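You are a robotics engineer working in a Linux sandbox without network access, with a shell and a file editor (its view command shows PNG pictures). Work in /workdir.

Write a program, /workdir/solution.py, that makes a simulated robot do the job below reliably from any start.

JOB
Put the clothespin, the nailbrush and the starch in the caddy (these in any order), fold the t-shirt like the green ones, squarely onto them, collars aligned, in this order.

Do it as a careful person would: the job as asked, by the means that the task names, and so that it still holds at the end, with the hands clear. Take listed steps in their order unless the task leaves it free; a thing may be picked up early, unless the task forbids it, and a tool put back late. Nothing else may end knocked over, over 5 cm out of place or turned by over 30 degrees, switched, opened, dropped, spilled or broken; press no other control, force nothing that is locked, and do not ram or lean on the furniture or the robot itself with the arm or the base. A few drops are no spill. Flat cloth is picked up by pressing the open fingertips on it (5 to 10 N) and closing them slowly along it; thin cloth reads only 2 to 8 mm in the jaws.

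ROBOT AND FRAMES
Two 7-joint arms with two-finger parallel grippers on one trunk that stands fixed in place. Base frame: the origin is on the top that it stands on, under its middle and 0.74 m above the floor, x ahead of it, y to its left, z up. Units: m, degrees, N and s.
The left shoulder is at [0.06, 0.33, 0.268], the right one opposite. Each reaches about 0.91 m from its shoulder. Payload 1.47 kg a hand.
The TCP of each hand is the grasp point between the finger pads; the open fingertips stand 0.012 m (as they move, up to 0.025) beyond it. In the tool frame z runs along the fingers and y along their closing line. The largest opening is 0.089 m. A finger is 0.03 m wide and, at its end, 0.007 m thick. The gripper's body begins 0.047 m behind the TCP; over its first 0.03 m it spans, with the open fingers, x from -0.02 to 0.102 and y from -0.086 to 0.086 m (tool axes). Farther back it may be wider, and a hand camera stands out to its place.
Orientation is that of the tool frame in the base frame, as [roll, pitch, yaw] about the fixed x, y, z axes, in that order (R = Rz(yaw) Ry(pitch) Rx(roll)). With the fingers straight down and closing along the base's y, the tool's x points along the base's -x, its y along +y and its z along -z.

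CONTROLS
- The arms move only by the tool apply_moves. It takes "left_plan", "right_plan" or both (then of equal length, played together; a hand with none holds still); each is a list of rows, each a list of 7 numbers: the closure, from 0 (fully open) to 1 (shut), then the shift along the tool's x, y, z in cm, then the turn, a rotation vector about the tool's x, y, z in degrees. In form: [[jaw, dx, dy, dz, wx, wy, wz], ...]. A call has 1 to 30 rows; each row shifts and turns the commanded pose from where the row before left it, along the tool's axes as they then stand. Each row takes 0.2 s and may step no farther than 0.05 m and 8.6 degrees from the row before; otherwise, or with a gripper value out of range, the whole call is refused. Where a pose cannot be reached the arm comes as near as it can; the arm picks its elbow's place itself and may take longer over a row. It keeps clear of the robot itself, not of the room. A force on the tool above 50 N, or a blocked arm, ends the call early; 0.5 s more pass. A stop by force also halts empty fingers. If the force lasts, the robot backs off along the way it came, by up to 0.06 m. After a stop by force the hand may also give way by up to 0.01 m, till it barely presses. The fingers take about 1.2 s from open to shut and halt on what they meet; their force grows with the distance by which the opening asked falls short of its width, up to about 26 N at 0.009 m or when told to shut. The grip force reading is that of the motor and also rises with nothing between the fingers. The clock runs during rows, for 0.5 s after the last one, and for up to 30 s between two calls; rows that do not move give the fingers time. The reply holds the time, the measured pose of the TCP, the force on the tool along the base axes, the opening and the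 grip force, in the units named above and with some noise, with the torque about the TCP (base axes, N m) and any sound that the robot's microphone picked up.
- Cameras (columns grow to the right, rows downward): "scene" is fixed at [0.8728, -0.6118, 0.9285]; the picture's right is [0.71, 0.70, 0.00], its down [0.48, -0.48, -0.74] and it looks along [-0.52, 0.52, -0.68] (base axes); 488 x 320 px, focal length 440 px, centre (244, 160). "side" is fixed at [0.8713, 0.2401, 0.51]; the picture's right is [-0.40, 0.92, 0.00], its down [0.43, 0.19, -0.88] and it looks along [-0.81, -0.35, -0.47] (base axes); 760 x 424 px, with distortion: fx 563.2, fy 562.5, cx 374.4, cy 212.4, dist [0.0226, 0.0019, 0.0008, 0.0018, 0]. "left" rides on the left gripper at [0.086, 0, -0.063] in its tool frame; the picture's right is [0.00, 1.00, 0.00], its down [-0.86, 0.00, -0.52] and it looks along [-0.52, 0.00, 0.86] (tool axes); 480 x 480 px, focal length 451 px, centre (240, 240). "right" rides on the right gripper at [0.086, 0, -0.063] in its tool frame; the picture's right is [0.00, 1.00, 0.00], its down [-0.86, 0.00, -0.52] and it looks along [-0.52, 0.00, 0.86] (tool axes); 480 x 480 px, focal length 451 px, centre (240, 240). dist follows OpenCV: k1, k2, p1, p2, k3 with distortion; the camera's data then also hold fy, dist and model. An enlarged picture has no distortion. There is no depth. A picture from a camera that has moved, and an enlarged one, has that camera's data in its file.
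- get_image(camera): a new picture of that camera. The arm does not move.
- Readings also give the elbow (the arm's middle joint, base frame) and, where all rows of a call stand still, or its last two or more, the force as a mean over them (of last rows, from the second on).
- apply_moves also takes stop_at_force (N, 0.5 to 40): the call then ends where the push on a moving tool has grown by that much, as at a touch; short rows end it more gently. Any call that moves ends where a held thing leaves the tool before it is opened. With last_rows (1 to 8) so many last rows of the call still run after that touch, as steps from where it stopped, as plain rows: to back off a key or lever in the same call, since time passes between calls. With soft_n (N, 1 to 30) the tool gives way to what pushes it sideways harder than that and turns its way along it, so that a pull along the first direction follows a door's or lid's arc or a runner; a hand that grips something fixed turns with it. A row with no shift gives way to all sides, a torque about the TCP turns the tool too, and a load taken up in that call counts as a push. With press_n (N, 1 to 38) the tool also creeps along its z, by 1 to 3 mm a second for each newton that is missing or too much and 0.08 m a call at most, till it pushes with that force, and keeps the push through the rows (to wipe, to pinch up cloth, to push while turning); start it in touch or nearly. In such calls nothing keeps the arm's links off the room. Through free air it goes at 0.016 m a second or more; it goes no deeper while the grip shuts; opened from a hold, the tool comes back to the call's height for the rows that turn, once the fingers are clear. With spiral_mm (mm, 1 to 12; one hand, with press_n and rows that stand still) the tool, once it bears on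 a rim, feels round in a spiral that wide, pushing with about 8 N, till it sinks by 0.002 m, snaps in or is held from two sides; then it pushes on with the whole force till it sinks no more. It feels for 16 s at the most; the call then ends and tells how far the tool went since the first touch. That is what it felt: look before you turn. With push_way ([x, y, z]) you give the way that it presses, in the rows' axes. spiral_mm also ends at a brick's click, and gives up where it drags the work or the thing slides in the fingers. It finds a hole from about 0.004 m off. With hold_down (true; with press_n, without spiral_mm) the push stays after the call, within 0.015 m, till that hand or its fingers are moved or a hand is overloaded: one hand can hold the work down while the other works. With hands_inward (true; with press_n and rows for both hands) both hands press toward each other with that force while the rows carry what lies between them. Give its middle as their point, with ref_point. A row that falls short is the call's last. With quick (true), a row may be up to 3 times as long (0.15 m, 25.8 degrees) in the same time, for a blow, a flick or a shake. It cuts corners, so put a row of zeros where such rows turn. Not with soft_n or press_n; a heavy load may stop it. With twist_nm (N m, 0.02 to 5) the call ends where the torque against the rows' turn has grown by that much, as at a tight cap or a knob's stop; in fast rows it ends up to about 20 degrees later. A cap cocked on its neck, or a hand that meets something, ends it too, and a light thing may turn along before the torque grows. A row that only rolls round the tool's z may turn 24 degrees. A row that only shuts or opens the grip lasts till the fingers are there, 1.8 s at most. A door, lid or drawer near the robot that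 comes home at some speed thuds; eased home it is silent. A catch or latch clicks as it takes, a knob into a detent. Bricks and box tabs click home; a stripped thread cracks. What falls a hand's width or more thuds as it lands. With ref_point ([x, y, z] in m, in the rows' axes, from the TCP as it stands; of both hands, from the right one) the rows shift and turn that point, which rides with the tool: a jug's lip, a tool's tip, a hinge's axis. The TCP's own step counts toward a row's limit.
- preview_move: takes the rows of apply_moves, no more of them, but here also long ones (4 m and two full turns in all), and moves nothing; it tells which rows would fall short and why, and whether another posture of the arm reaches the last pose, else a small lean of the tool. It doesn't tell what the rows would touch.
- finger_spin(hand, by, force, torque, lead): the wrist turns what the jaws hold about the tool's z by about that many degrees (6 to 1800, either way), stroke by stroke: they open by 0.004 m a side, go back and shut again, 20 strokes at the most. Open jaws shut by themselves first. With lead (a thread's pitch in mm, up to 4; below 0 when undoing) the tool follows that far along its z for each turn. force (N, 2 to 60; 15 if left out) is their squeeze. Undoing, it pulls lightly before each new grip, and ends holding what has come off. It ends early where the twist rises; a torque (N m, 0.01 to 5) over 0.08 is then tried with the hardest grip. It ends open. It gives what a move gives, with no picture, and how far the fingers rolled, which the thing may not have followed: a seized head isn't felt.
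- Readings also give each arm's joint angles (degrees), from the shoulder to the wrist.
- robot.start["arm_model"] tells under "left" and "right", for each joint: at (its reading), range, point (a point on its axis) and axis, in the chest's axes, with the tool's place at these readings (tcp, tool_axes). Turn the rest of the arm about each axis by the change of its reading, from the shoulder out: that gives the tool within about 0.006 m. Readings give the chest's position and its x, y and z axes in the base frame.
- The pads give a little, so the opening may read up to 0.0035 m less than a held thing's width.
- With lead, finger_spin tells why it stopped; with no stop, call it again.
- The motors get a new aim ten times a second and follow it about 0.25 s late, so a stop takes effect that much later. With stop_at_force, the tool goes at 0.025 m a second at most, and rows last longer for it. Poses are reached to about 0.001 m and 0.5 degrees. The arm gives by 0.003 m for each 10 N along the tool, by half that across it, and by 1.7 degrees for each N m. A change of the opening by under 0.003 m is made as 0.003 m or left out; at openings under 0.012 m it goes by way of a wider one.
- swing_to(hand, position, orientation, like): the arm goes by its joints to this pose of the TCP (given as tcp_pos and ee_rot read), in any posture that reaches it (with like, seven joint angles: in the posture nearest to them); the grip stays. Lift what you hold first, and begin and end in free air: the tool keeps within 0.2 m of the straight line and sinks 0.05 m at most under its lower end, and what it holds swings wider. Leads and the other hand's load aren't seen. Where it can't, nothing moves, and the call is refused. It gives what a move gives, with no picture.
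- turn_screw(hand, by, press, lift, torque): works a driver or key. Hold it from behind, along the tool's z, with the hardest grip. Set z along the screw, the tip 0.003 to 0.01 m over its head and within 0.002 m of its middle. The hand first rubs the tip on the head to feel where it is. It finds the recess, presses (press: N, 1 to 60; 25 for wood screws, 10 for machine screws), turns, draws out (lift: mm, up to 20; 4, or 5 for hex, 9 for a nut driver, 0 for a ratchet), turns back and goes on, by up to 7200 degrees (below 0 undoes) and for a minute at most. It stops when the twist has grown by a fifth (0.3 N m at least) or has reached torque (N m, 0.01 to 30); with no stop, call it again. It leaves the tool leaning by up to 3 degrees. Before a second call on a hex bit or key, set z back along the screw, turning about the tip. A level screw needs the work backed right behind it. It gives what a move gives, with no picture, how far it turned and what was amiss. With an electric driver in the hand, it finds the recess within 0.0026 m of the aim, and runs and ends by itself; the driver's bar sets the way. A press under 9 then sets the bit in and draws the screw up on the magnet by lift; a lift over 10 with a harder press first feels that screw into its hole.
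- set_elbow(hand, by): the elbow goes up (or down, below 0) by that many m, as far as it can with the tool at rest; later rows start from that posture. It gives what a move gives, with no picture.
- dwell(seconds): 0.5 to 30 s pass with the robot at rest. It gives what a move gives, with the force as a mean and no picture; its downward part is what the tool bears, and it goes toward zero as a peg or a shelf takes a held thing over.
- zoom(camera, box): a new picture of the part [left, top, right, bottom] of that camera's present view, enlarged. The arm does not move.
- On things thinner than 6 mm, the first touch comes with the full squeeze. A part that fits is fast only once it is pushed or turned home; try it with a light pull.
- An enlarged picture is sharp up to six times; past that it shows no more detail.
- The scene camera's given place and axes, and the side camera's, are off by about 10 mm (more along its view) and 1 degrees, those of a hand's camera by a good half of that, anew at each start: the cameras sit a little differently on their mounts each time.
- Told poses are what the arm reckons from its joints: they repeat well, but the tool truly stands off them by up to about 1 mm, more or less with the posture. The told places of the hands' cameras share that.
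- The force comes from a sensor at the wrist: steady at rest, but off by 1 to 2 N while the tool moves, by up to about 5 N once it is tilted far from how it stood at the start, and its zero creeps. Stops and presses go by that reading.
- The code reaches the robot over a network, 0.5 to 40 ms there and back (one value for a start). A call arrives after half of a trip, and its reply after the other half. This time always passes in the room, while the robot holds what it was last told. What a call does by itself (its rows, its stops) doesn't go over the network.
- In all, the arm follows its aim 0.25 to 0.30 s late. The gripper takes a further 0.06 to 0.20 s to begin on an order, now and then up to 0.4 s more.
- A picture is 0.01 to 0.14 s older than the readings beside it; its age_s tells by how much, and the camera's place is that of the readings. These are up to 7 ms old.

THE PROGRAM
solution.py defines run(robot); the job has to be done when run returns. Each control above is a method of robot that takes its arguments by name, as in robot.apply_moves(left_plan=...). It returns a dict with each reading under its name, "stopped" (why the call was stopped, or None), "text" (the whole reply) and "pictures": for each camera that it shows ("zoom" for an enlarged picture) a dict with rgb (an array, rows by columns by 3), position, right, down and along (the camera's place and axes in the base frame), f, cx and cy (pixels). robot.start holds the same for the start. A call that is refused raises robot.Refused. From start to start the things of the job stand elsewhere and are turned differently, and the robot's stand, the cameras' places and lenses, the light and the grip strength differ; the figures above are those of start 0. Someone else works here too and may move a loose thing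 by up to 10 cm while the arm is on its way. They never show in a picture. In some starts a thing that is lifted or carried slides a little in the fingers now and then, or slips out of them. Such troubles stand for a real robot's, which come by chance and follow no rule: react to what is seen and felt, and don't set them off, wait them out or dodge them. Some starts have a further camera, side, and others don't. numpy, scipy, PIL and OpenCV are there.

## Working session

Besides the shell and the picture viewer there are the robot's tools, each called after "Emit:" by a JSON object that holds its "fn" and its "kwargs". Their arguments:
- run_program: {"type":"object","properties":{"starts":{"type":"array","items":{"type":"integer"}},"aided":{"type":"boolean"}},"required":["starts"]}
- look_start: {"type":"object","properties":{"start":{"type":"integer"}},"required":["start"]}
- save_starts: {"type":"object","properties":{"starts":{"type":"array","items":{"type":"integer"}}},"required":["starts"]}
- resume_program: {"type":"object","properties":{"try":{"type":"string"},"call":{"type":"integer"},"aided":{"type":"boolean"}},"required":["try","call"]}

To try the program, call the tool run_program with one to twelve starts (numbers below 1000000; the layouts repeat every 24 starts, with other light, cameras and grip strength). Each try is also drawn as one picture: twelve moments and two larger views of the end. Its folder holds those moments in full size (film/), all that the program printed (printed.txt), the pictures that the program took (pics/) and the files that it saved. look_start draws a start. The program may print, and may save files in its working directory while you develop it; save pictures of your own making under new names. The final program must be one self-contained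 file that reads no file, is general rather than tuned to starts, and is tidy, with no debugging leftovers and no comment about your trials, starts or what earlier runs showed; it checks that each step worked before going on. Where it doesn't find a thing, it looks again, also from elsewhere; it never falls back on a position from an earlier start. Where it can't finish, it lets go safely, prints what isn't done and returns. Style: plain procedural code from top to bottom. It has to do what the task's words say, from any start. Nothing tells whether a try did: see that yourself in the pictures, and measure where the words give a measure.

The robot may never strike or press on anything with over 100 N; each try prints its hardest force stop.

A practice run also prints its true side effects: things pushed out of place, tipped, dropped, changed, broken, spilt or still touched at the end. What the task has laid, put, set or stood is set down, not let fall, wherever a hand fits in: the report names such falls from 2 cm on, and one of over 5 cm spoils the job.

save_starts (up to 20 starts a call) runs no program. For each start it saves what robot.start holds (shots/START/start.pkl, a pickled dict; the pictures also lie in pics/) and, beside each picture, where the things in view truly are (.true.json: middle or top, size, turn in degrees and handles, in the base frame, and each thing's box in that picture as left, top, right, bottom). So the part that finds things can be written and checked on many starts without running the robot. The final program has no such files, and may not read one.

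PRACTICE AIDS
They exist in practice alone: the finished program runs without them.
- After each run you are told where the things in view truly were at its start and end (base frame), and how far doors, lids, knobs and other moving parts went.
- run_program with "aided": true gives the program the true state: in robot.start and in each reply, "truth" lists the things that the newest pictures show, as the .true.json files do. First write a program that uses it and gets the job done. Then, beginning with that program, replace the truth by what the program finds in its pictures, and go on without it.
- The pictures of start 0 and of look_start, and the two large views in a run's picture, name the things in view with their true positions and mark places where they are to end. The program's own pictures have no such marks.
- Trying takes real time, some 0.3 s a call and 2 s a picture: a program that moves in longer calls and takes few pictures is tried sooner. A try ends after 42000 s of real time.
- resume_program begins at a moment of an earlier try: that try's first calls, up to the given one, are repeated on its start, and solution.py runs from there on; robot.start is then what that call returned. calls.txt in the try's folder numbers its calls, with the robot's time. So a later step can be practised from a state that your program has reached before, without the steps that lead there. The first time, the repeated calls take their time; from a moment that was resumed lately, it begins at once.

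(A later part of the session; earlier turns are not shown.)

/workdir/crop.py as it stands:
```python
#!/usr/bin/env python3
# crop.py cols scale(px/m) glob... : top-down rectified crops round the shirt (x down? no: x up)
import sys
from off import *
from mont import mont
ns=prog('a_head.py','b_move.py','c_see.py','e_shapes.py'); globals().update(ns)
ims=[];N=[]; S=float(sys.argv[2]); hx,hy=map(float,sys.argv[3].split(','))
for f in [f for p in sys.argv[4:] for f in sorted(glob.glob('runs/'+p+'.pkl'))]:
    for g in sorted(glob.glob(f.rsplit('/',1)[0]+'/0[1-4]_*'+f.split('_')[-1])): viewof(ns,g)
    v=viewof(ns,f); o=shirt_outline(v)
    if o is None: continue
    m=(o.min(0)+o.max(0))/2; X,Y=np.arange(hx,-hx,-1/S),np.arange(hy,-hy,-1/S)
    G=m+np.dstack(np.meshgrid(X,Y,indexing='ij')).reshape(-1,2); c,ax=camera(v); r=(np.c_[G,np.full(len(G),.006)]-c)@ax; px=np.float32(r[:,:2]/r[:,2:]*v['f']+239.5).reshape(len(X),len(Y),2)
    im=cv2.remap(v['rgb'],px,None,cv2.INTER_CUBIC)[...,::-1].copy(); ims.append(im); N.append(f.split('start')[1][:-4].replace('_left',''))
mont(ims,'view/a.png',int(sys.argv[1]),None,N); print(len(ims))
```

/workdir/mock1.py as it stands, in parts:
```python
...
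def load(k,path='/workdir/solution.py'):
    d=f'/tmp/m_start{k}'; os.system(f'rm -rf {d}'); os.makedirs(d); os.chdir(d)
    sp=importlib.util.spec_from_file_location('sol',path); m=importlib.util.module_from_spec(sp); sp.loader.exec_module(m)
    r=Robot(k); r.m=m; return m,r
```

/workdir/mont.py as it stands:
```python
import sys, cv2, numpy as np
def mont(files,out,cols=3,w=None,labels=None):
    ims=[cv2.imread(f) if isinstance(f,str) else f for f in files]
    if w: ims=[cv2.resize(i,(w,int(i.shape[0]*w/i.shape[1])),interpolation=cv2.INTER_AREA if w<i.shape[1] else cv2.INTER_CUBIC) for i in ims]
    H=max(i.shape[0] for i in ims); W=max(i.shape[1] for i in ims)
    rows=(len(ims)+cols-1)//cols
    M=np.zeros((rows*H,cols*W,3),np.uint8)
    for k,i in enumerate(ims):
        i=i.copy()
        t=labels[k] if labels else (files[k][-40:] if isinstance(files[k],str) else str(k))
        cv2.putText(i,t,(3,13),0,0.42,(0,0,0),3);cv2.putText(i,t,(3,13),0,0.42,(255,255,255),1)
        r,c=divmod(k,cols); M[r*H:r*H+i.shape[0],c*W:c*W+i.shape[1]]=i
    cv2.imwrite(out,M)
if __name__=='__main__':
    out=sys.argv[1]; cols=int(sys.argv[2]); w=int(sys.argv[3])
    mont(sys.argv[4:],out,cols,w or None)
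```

View /workdir/view/a.png

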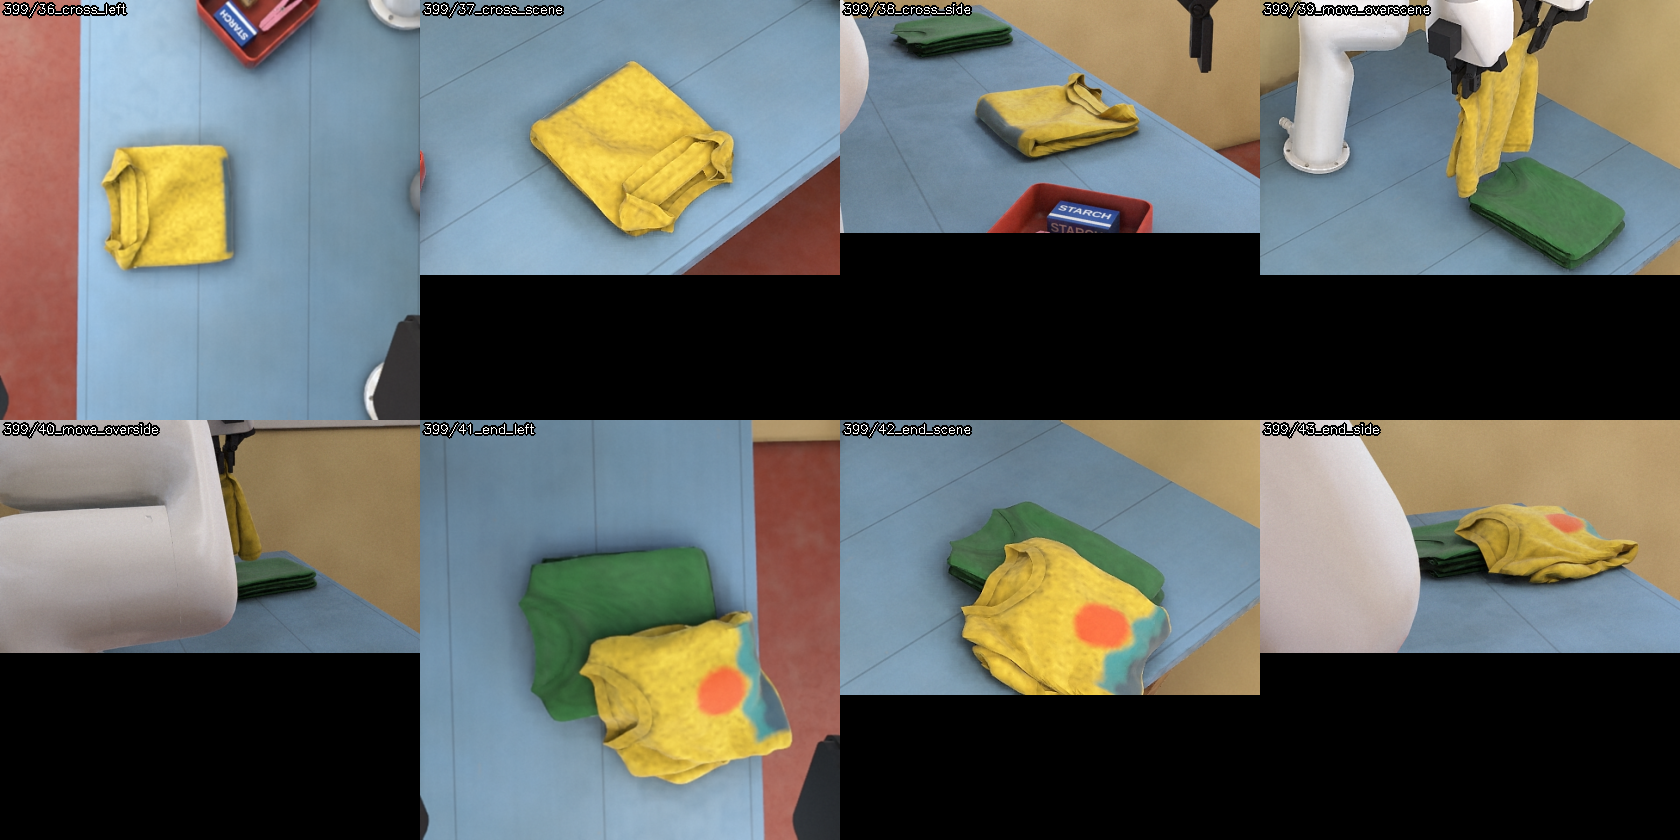

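```bash
cd /workdir && python3 -c "
import pickle,glob
for d in sorted(glob.glob('runs/009_start*')):
    seen=[]
    for f in sorted(glob.glob(d+'/*.pkl')):
        r=pickle.load(open(f,'rb'))
        g=[(t['centre'],t['yaw']) for t in r.get('truth') or [] if 'green' in t['name']]
        if len(g)==2 and g not in seen: seen.append(g); print(f[9:],g)
"; cat start0/pics/000_scene.json | head -30; ls shots/0 shots/0/pics; python3 -c "
import json
for t in json.load(open('/workdir/shots/0/pics/000_scene.true.json')): print(t)" 2>&1 | cut -c1-400
```

```text
start308/11_survey_left.pkl [([0.381, 0.601, 0.031], 66.0), ([0.387, 0.603, 0.01], 64.0)]
start314/09_survey_left.pkl [([0.206, 0.625, 0.031], 72.0), ([0.21, 0.631, 0.01], 70.0)]
start348/11_survey_left.pkl [([0.228, 0.548, 0.031], 92.0), ([0.229, 0.556, 0.01], 89.0)]
start360/11_survey_left.pkl [([0.167, 0.512, 0.031], 95.0), ([0.165, 0.518, 0.01], 92.0)]
start399/07_survey_left.pkl [([0.42, 0.524, 0.031], 96.0), ([0.418, 0.529, 0.01], 93.0)]
start399/44_drag_left.pkl [([0.403, 0.537, 0.031], 111.0), ([0.411, 0.533, 0.01], 99.0)]
start425/07_survey_left.pkl [([0.228, 0.537, 0.031], 66.0), ([0.234, 0.539, 0.01], 64.0)]
start441/05_survey_left.pkl [([0.296, 0.349, 0.031], 60.0), ([0.303, 0.351, 0.01], 58.0)]
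start478/09_survey_left.pkl [([0.265, 0.514, 0.031], 114.0), ([0.263, 0.523, 0.01], 112.0)]
start491/09_survey_left.pkl [([0.323, 0.623, 0.031], 58.0), ([0.331, 0.625, 0.01], 55.0)]
start508/09_survey_left.pkl [([0.193, 0.526, 0.031], 81.0), ([0.196, 0.539, 0.01], 78.0)]
start549/07_survey_left.pkl [([0.336, 0.432, 0.031], 107.0), ([0.334, 0.436, 0.01], 104.0)]
start575/09_survey_left.pkl [([0.268, 0.507, 0.031], 93.0), ([0.267, 0.514, 0.01], 91.0)]
{"position": [0.8728, -0.6118, 0.9285], "right": [0.7101, 0.7041, 0.0], "down": [0.4768, -0.4809, -0.7357], "along": [-0.518, 0.5225, -0.6773], "f": 439.6, "cx": 244.0, "cy": 160.0, "age_s": 0.114}shots/0:
pics
start.pkl

shots/0/pics:
000_left.json
000_left.png
000_left.true.json
000_right.json
000_right.png
000_right.true.json
000_scene.json
000_scene.png
000_scene.true.json
000_side.json
000_side.png
000_side.true.json
time_s
things
```

```bash
cd /workdir && grep -h "^room" runs/009_start*/log.txt | cut -c1-90; for s in 308 314 348 360 441 478 491 508 575; do echo == $s; grep -E "^  \[cross\]|^corner|NOTDONE|^bundle" runs/009_start$s/log.txt | cut -c1-420 | tail -14 | head -12; done
```

```text
room [0.146 0.001 0.02 ] [-0.017 -0.074] [ 0.286 -0.183] {'name': 'caddy', 'centre': [0.28
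room [0.096 0.003 0.286] [-0.013 -0.119] [ 0.234 -0.136] {'name': 'caddy', 'centre': [0.23
room [0.098 0.    0.152] [-0.013 -0.023] [ 0.235 -0.234] {'name': 'caddy', 'centre': [0.23
room [ 0.079  0.025 13.181] [ 0.02  -0.041] [ 0.188 -0.184] {'name': 'caddy', 'centre': [0
room [0.145 0.002 0.037] [-0.043 -0.166] [ 0.348 -0.125] {'name': 'caddy', 'centre': [0.34
room [0.099 0.02  0.929] [-0.09  -0.152] [ 0.294 -0.115] {'name': 'caddy', 'centre': [0.29
room [ 0.102 -0.018 -0.999] [-0.  0.] [ 0.236 -0.335] {'name': 'caddy', 'centre': [0.234, 
room [0.098 0.001 0.125] [-0.015 -0.072] [ 0.237 -0.185] {'name': 'caddy', 'centre': [0.23
room [0.095 0.001 0.133] [-0.094 -0.049] [ 0.336 -0.231] {'name': 'caddy', 'centre': [0.33
room [0.097 0.001 0.165] [-0.014 -0.121] [ 0.235 -0.135] {'name': 'caddy', 'centre': [0.23
room [0.147 0.002 0.027] [-0.101 -0.152] [ 0.36  -0.126] {'name': 'caddy', 'centre': [0.36
room [0.098 0.    0.093] [-0.014 -0.023] [ 0.235 -0.234] {'name': 'caddy', 'centre': [0.23
== 308
  [cross] rows 8 t 198.2 real 18 r [0.401, -0.449, 0.222] [240, 0, 0] F[0.7, -0.3, -0.6] o0.0887 g0.0 e0.03 
  [cross] rows 10 t 200.6 real 10 l [0.341, 0.065, 0.463] [116, 0, -25] F[-0.2, -0.1, 0.2] o0.0884 g0.1 e0.21  left hand out of reach, approached as far as the arm can: row 9 (row 9: joint 6, 7 at its end (1 is at the shoulder); short by 0.043 m and 13.0 degrees)
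corner [0.005 0.086]
corner [ 0.007 -0.089]
  [cross] rows 8 t 205.5 real 18 l [0.155, 0.088, 0.117] [226, 0, 0] F[0.3, 0.2, 0.0] o0.0337 g0.1 e0.12 
  [cross] rows 8 t 208.6 real 12 r [0.166, -0.066, 0.12] [138, 0, 0] F[0.7, -0.2, -0.5] o0.0343 g0.0 e0.09  right hand out of reach, approached as far as the arm can: row 8 (row 8: the arm would meet the other arm; short by 0.007 m and 2.0 degrees)
  [cross] rows 3 t 209.7 real 5 l [0.155, 0.088, 0.058] [226, 0, 0] F[-0.4, 0.3, -0.3] o0.0337 g0.0 e0.12 r [0.165, -0.064, 0.059] [137, 0, 0] F[0.6, 0.0, -0.3] o0.0343 g0.1 e0.10  left hand out of reach, approached as far as the arm can: row 2 (row 2: the arm would meet the other arm; short by 0.014 m and 0.0 degrees) right hand out of reach, approached as far as the arm can: row 2 (row 2: the arm would meet the oth
NOTDONE a move ended early (out of reach)
  [cross] rows 4 t 211.5 real 7 l [0.155, 0.088, 0.089] [226, 0, 0] F[0.1, 0.1, 0.1] o0.0517 g0.0 e0.10 r [0.164, -0.064, 0.077] [137, 0, 0] F[0.6, 0.0, -0.4] o0.0524 g0.1 e0.10  right hand out of reach, approached as far as the arm can: row 2 (row 2: the arm would meet the other arm; short by 0.011 m and 0.0 degrees)
  [cross] rows 8 t 213.9 real 9 r [0.399, -0.451, 0.22] [240, 0, 0] F[0.4, 0.2, -0.9] o0.0887 g0.0 e0.02 
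  [cross] rows 10 t 216.3 real 11 l [0.344, 0.063, 0.46] [114, 0, -26] F[-0.3, 0.0, -0.1] o0.0884 g0.0 e0.22  left hand out of reach, approached as far as the arm can: row 9 (row 9: joint 6, 7 at its end (1 is at the shoulder); short by 0.039 m and 11.0 degrees)
  [cross] rows 1 t 219.7 real 17 r [0.4, -0.45, 0.221] [240, 0, 0] F[0.6, -0.2, -0.3] o0.0887 g0.0 e-0.02 
== 314
== 348
NOTDONE a pinch missed the cloth
== 360
corner [-0.003  0.08 ]
corner [-0.005 -0.093]
  [cross] rows 9 t 202.4 real 23 l [0.047, 0.092, 0.119] [241, 0, 0] F[0.3, 0.2, -0.1] o0.0336 g0.0 e-0.00 
  [cross] rows 7 t 204.4 real 10 r [0.082, -0.055, 0.118] [150, 0, 0] F[-0.1, -0.8, -0.3] o0.0336 g0.0 e0.06 
  [cross] rows 3 t 206.3 real 73 l [0.046, 0.091, 0.009] [240, 0, 0] F[0.0, 0.2, 0.0] o0.0336 g0.0 e0.02 r [0.082, -0.052, 0.008] [150, 0, 0] F[0.2, 0.0, -0.3] o0.0336 g0.0 e0.08 
  [cross] rows 3 t 212.3 real 350 l [0.047, 0.089, 0.004] [240, 0, 0] F[1.0, -0.7, 5.8] o0.0031 g27.9 e0.02 r [0.082, -0.049, 0.004] [150, -1, 1] F[0.7, 1.9, 5.6] o0.0036 g9.8 e0.08 
  [cross] rows 14 t 215.6 real 109 l [0.395, 0.188, 0.018] [281, -24, -7] F[1.1, 0.1, 0.4] o0.0024 g27.7 e0.18 r [0.435, 0.046, 0.019] [110, -24, -7] F[-0.3, 0.1, 1.1] o0.0036 g9.7 e0.19 
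  [cross] rows 4 t 217.3 real 46 l [0.408, 0.192, 0.128] [281, -24, -6] F[0.7, 0.2, -0.8] o0.0257 g0.1 e0.14 r [0.446, 0.05, 0.129] [110, -24, -7] F[-0.3, -0.3, -0.2] o0.0257 g0.0 e0.19 
  [cross] rows 9 t 220.4 real 17 r [0.402, -0.45, 0.22] [240, 0, 0] F[0.0, -0.1, 0.0] o0.0888 g0.0 e-0.02 
  [cross] rows 11 t 223.3 real 8 l [0.299, 0.136, 0.541] [103, 7, -30] F[0.3, 0.1, -0.3] o0.0888 g0.0 e0.03 
bundle [ 0.201 -0.099] [0.428 0.093]
== 441
corner [-0.003  0.086]
corner [-0.004 -0.089]
  [cross] rows 10 t 243.5 real 18 l [0.093, 0.044, 0.118] [227, 0, 0] F[-0.1, -0.1, 0.0] o0.0337 g0.1 e0.11 
  [cross] rows 8 t 246.6 real 10 r [0.098, -0.106, 0.118] [137, 0, 0] F[0.0, -0.3, 0.0] o0.034 g0.2 e0.25 
  [cross] rows 3 t 247.8 real 14 l [0.094, 0.044, 0.008] [227, 0, 0] F[0.0, -0.1, 0.0] o0.0337 g0.0 e0.09 r [0.097, -0.107, 0.009] [137, 0, 0] F[0.3, 0.0, 0.2] o0.034 g0.0 e0.21 
  [cross] rows 3 t 253.8 real 329 l [0.095, 0.041, 0.004] [227, 0, -1] F[1.3, -2.0, 4.3] o0.0054 g5.4 e0.09 r [0.097, -0.105, 0.004] [137, 0, 0] F[-0.1, -0.8, 6.7] o0.0037 g27.6 e0.21 
  [cross] rows 14 t 256.4 real 171 l [0.137, 0.045, 0.079] [235, -5, 0] F[0.5, -0.5, -0.2] o0.0051 g4.4 e0.17 r [0.136, -0.105, 0.077] [129, -6, -3] F[-0.1, 0.2, 0.0] o0.0037 g27.8 e0.33  right hand out of reach, approached as far as the arm can: row 3 (row 3: the arm would meet the other arm; short by 0.006 m and 1.0 degrees)
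NOTDONE a move ended early (out of reach)
  [cross] rows 4 t 258.2 real 44 l [0.139, 0.044, 0.188] [235, -5, 0] F[-0.2, -0.2, 0.1] o0.0265 g0.2 e0.19 r [0.139, -0.103, 0.188] [129, -6, -3] F[-0.1, -0.1, -0.1] o0.0255 g0.0 e0.33 
  [cross] rows 8 t 259.5 real 3 r [0.161, -0.112, 0.189] [134, -6, -3] F[0.2, 0.0, -0.1] o0.0415 g0.0 e0.34  right hand out of reach, approached as far as the arm can: row 1 (row 1: the arm would meet the other arm; short by 0.035 m and 8.0 degrees)
  [cross] rows 10 t 262.9 real 12 l [0.344, 0.038, 0.539] [89, 0, -31] F[-0.3, -0.6, 1.2] o0.0887 g0.2 e0.29 
  [cross] rows 1 t 267.8 real 18 l [0.343, 0.036, 0.54] [89, 0, -31] F[-0.3, -0.7, 1.1] o0.0887 g0.0 e0.06 
== 478
NOTDONE a move ended early (stopped in row 3 (right hand): the force on the tool passed its limit at 50 N (the readings are from after the stop); the commanded pose is now the measured one)
== 491
corner [0.003 0.082]
corner [ 0.007 -0.09 ]
  [cross] rows 10 t 204.3 real 22 l [0.096, 0.072, 0.117] [227, 0, 0] F[-0.2, 0.0, -0.9] o0.0337 g0.0 e0.06 
  [cross] rows 8 t 206.6 real 7 r [0.101, -0.081, 0.117] [138, 0, 0] F[0.1, -0.3, -0.6] o0.0337 g0.1 e0.07 
  [cross] rows 3 t 208.6 real 39 l [0.095, 0.069, 0.008] [227, 0, 0] F[-0.4, 0.2, 1.1] o0.0337 g0.1 e0.09 r [0.104, -0.078, 0.008] [137, 0, 0] F[-0.3, 0.1, 0.5] o0.0337 g0.6 e0.10 
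  [cross] rows 3 t 210.8 real 126 l [0.095, 0.067, 0.007] [227, 0, 0] F[1.2, 0.2, 5.8] o0.004 g27.7 e0.09 r [0.105, -0.076, 0.006] [137, 0, 0] F[0.3, 1.1, 5.8] o0.0056 g28.0 e0.10 
  [cross] rows 14 t 214.2 real 378 l [0.444, 0.08, 0.019] [267, -25, -1] F[-0.4, -0.9, 2.4] o0.0036 g27.9 e0.18 r [0.444, -0.067, 0.02] [97, -25, -1] F[-0.8, 2.2, 0.3] o0.0052 g28.7 e0.18 
  [cross] rows 4 t 215.9 real 169 l [0.456, 0.08, 0.128] [267, -25, -1] F[0.0, 0.3, -0.3] o0.0256 g0.1 e0.17 r [0.455, -0.067, 0.129] [97, -25, -1] F[-0.9, 1.7, -1.3] o0.0265 g0.1 e0.17 
  [cross] rows 9 t 218.3 real 45 r [0.4, -0.449, 0.22] [240, 0, 0] F[0.0, 0.1, -0.8] o0.0887 g0.1 e-0.01 
  [cross] rows 11 t 221.1 real 7 l [0.333, 0.059, 0.54] [90, 0, -31] F[-0.3, 0.0, -0.3] o0.0887 g0.0 e0.12 
bundle [ 0.216 -0.105] [0.422 0.1  ]
== 508
  [cross] rows 8 t 223.3 real 6 r [0.399, -0.45, 0.22] [240, 0, 0] F[0.2, 0.5, 0.7] o0.0888 g0.1 e0.07 
  [cross] rows 10 t 225.7 real 7 l [0.31, 0.062, 0.481] [117, -1, -26] F[0.5, 0.7, 0.7] o0.0888 g0.0 e0.19  left hand out of reach, approached as far as the arm can: row 9 (row 9: joint 6, 7 at its end (1 is at the shoulder); short by 0.027 m and 12.0 degrees)
corner [0.039 0.098]
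corner [-0.005 -0.018]
  [cross] rows 8 t 230.3 real 13 l [0.122, 0.096, 0.118] [226, 0, 0] F[-0.1, 0.5, 0.7] o0.034 g0.1 e0.10 
  [cross] rows 10 t 232.7 real 7 r [0.202, -0.041, 0.144] [163, 0, 0] F[0.1, 0.6, 0.5] o0.0451 g0.1 e0.09  right hand out of reach, approached as far as the arm can: row 8 (row 8: the arm would meet the other arm; short by 0.044 m and 6.0 degrees)
  [cross] rows 5 t 235.6 real 14 l [0.121, 0.095, 0.031] [226, 0, 0] F[-0.1, 0.6, 0.3] o0.034 g0.0 e0.31 r [0.116, -0.01, 0.048] [144, 0, 0] F[0.0, 0.5, 0.8] o0.0344 g0.0 e0.09  right hand out of reach, approached as far as the arm can: row 4 (row 4: the arm would meet the other arm; short by 0.018 m and 3.0 degrees)
NOTDONE a move ended early (out of reach)
  [cross] rows 4 t 237.5 real 31 l [0.121, 0.096, 0.141] [226, 0, 0] F[-0.1, 0.1, 0.1] o0.0522 g0.0 e0.33 r [0.117, -0.01, 0.158] [144, 0, 0] F[0.0, 0.8, 0.3] o0.0525 g0.2 e0.12 
  [cross] rows 8 t 239.8 real 8 r [0.4, -0.449, 0.222] [240, 0, 0] F[0.1, 0.7, 0.6] o0.0888 g0.2 e0.04 
  [cross] rows 10 t 242.3 real 10 l [0.306, 0.066, 0.48] [110, 0, -27] F[0.5, 0.3, 0.3] o0.0888 g0.0 e0.20  left hand out of reach, approached as far as the arm can: row 9 (row 9: joint 6, 7 at its end (1 is at the shoulder); short by 0.022 m and 7.0 degrees)
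  [cross] rows 1 t 245.7 real 10 r [0.4, -0.45, 0.22] [240, 0, 0] F[0.2, 0.4, 0.5] o0.0888 g0.0 e-0.02 
== 575
  [cross] rows 8 t 258.4 real 6 r [0.399, -0.45, 0.218] [240, 0, 0] F[0.1, -0.1, -0.2] o0.0888 g0.0 e0.08 
  [cross] rows 10 t 260.8 real 7 l [0.314, 0.061, 0.474] [119, -2, -25] F[-0.1, 1.3, -0.5] o0.0888 g0.0 e0.19  left hand out of reach, approached as far as the arm can: row 9 (row 9: joint 6, 7 at its end (1 is at the shoulder); short by 0.033 m and 14.0 degrees)
corner [0.09  0.085]
corner [ 0.089 -0.071]
  [cross] rows 7 t 266.2 real 15 l [0.179, 0.076, 0.118] [225, 0, 0] F[-0.4, -1.2, -0.4] o0.0337 g0.1 e0.15 
  [cross] rows 8 t 268.4 real 5 r [0.211, -0.074, 0.126] [144, 0, 0] F[0.2, 0.1, -0.1] o0.0343 g0.0 e0.07  right hand out of reach, approached as far as the arm can: row 8 (row 8: the arm would meet the other arm; short by 0.042 m and 10.0 degrees)
  [cross] rows 3 t 269.1 real 2 l [0.178, 0.077, 0.094] [225, 0, 0] F[-0.5, -0.6, 0.3] o0.0337 g0.0 e0.14 r [0.212, -0.074, 0.127] [144, 0, 0] F[0.2, 0.1, -0.2] o0.0343 g0.1 e0.07  left hand out of reach, approached as far as the arm can: row 1 (row 1: the arm would meet the other arm; short by 0.012 m and 0.0 degrees) right hand out of reach, approached as far as the arm can: row 1 (row 1: the arm would meet the oth
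NOTDONE a move ended early (out of reach)
  [cross] rows 4 t 271.1 real 5 l [0.177, 0.077, 0.204] [225, 0, 0] F[-0.6, -0.3, -0.4] o0.0515 g0.1 e0.14 r [0.211, -0.075, 0.236] [144, 0, 0] F[0.1, 0.2, -0.4] o0.0525 g0.0 e0.08 
  [cross] rows 8 t 274.0 real 9 r [0.4, -0.449, 0.222] [240, 0, 0] F[0.1, 0.1, 0.0] o0.0888 g0.1 e0.04 
  [cross] rows 9 t 276.2 real 7 l [0.309, 0.061, 0.48] [114, 0, -26] F[-0.4, 0.9, -1.2] o0.0888 g0.2 e0.20  left hand out of reach, approached as far as the arm can: row 8 (row 8: joint 6, 7 at its end (1 is at the shoulder); short by 0.025 m and 9.0 degrees)
  [cross] rows 1 t 279.5 real 11 r [0.4, -0.451, 0.221] [240, 0, 0] F[0.2, 0.3, 0.0] o0.0888 g0.1 e-0.02 
```

```bash
cd /workdir && for s in 308 314 348 360 399 441 478 491 508 575; do echo $s $(head -1 runs/009_start$s/log.txt | cut -c1-30) $(ls runs/009_start$s | grep -E "_o[0-9]|side[12]_|cross_left" | tr '\n' ' '); grep ^flat runs/009_start$s/log.txt | tail -1; done; python3 - <<'E'
import glob,os
fs=[]
for s in (308,360,399,441,491,508,575):
    d=f'runs/009_start{s}/'
    o=sorted(glob.glob(d+'*_o[0-9]_left.pkl'))[-1]; a=sorted(glob.glob(d+'*side1_left.pkl'))[-1]; b=sorted(glob.glob(d+'*side2_left.pkl'))[-1]
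    fs.append([o,a,b])
os.system('./crop.py 7 520 0.25,0.27 '+' '.join(f[k][5:-4] for k in range(3) for f in fs))
E
```

```text
308 0 {'lay': [(0.54, 0.46, 0), (0 26_o0_left.pkl 28_o1_left.pkl 31_o2_left.pkl 32_side1_left.pkl 33_side2_left.pkl 34_cross_left.pkl 35_cross_left.pkl 36_cross_left.pkl
flat [0.154 0.012 0.807] work [0.146 0.001 0.02 ] gap 0.0067 body 1.0 collar 1.0
314 1 {'lay': [(0.5, 0.47, 0), (0. 26_o0_left.pkl 28_o1_left.pkl 30_o2_left.pkl 32_o3_left.pkl
flat [ 0.143 -0.045 -2.603] work [0.096 0.003 0.286] gap 0.0353 body 0.6377551020408163 collar 0.0
348 2 {'lay': [(0.54, 0.46, 0), (0 26_o0_left.pkl 28_o1_left.pkl 30_o2_left.pkl 32_o3_left.pkl
flat [  0.143  -0.035 -13.579] work [0.098 0.    0.152] gap 0.0376 body 0.5714285714285714 collar 0.0
360 3 {'lay': [(0.5, 0.47, 0), (0. 26_o0_left.pkl 28_o1_left.pkl 31_o2_left.pkl 32_side1_left.pkl 33_side2_left.pkl 34_cross_left.pkl
flat [ 0.062  0.023 14.12 ] work [ 0.079  0.025 13.181] gap 0.0087 body 1.0 collar 1.0
399 4 {'lay': [(0.54, 0.46, 0), (0 26_o0_left.pkl 28_o1_left.pkl 30_o2_left.pkl 33_o3_left.pkl 34_side1_left.pkl 35_side2_left.pkl 36_cross_left.pkl
flat [0.145 0.01  2.416] work [0.145 0.002 0.037] gap 0.0028 body 1.0 collar 1.0
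441 6 {'lay': [(0.54, 0.46, 0), (0 29_o0_left.pkl 31_o1_left.pkl 34_o2_left.pkl 35_side1_left.pkl 36_side2_left.pkl 37_cross_left.pkl 38_cross_left.pkl 39_cross_left.pkl
flat [ 0.112 -0.016 -0.842] work [ 0.102 -0.018 -0.999] gap 0.0075 body 1.0 collar 1.0
478 7 {'lay': [(0.5, 0.47, 0), (0. 26_o0_left.pkl 28_o1_left.pkl 29_o2_left.pkl 31_o3_left.pkl 34_o4_left.pkl
flat [ 0.094  0.026 -4.37 ] work [0.098 0.001 0.125] gap 0.0387 body 0.6581632653061225 collar 0.0
491 8 {'lay': [(0.54, 0.46, 0), (0 26_o0_left.pkl 28_o1_left.pkl 31_o2_left.pkl 32_side1_left.pkl 33_side2_left.pkl 34_cross_left.pkl
flat [0.096 0.005 0.699] work [0.095 0.001 0.133] gap 0.0068 body 1.0 collar 1.0
508 9 {'lay': [(0.5, 0.47, 0), (0. 26_o0_left.pkl 28_o1_left.pkl 31_o2_left.pkl 32_side1_left.pkl 33_side2_left.pkl 34_cross_left.pkl 35_cross_left.pkl 36_cross_left.pkl
flat [0.104 0.01  2.077] work [0.097 0.001 0.165] gap 0.0152 body 0.9744897959183674 collar 0.9897959183673469
575 11 {'lay': [(0.5, 0.47, 0), (0 26_o0_left.pkl 28_o1_left.pkl 30_o2_left.pkl 33_o3_left.pkl 34_side1_left.pkl 35_side2_left.pkl 36_cross_left.pkl 37_cross_left.pkl 38_cross_left.pkl
flat [ 0.103 -0.     0.368] work [0.098 0.    0.093] gap 0.0131 body 0.9795918367346939 collar 1.0
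21
```

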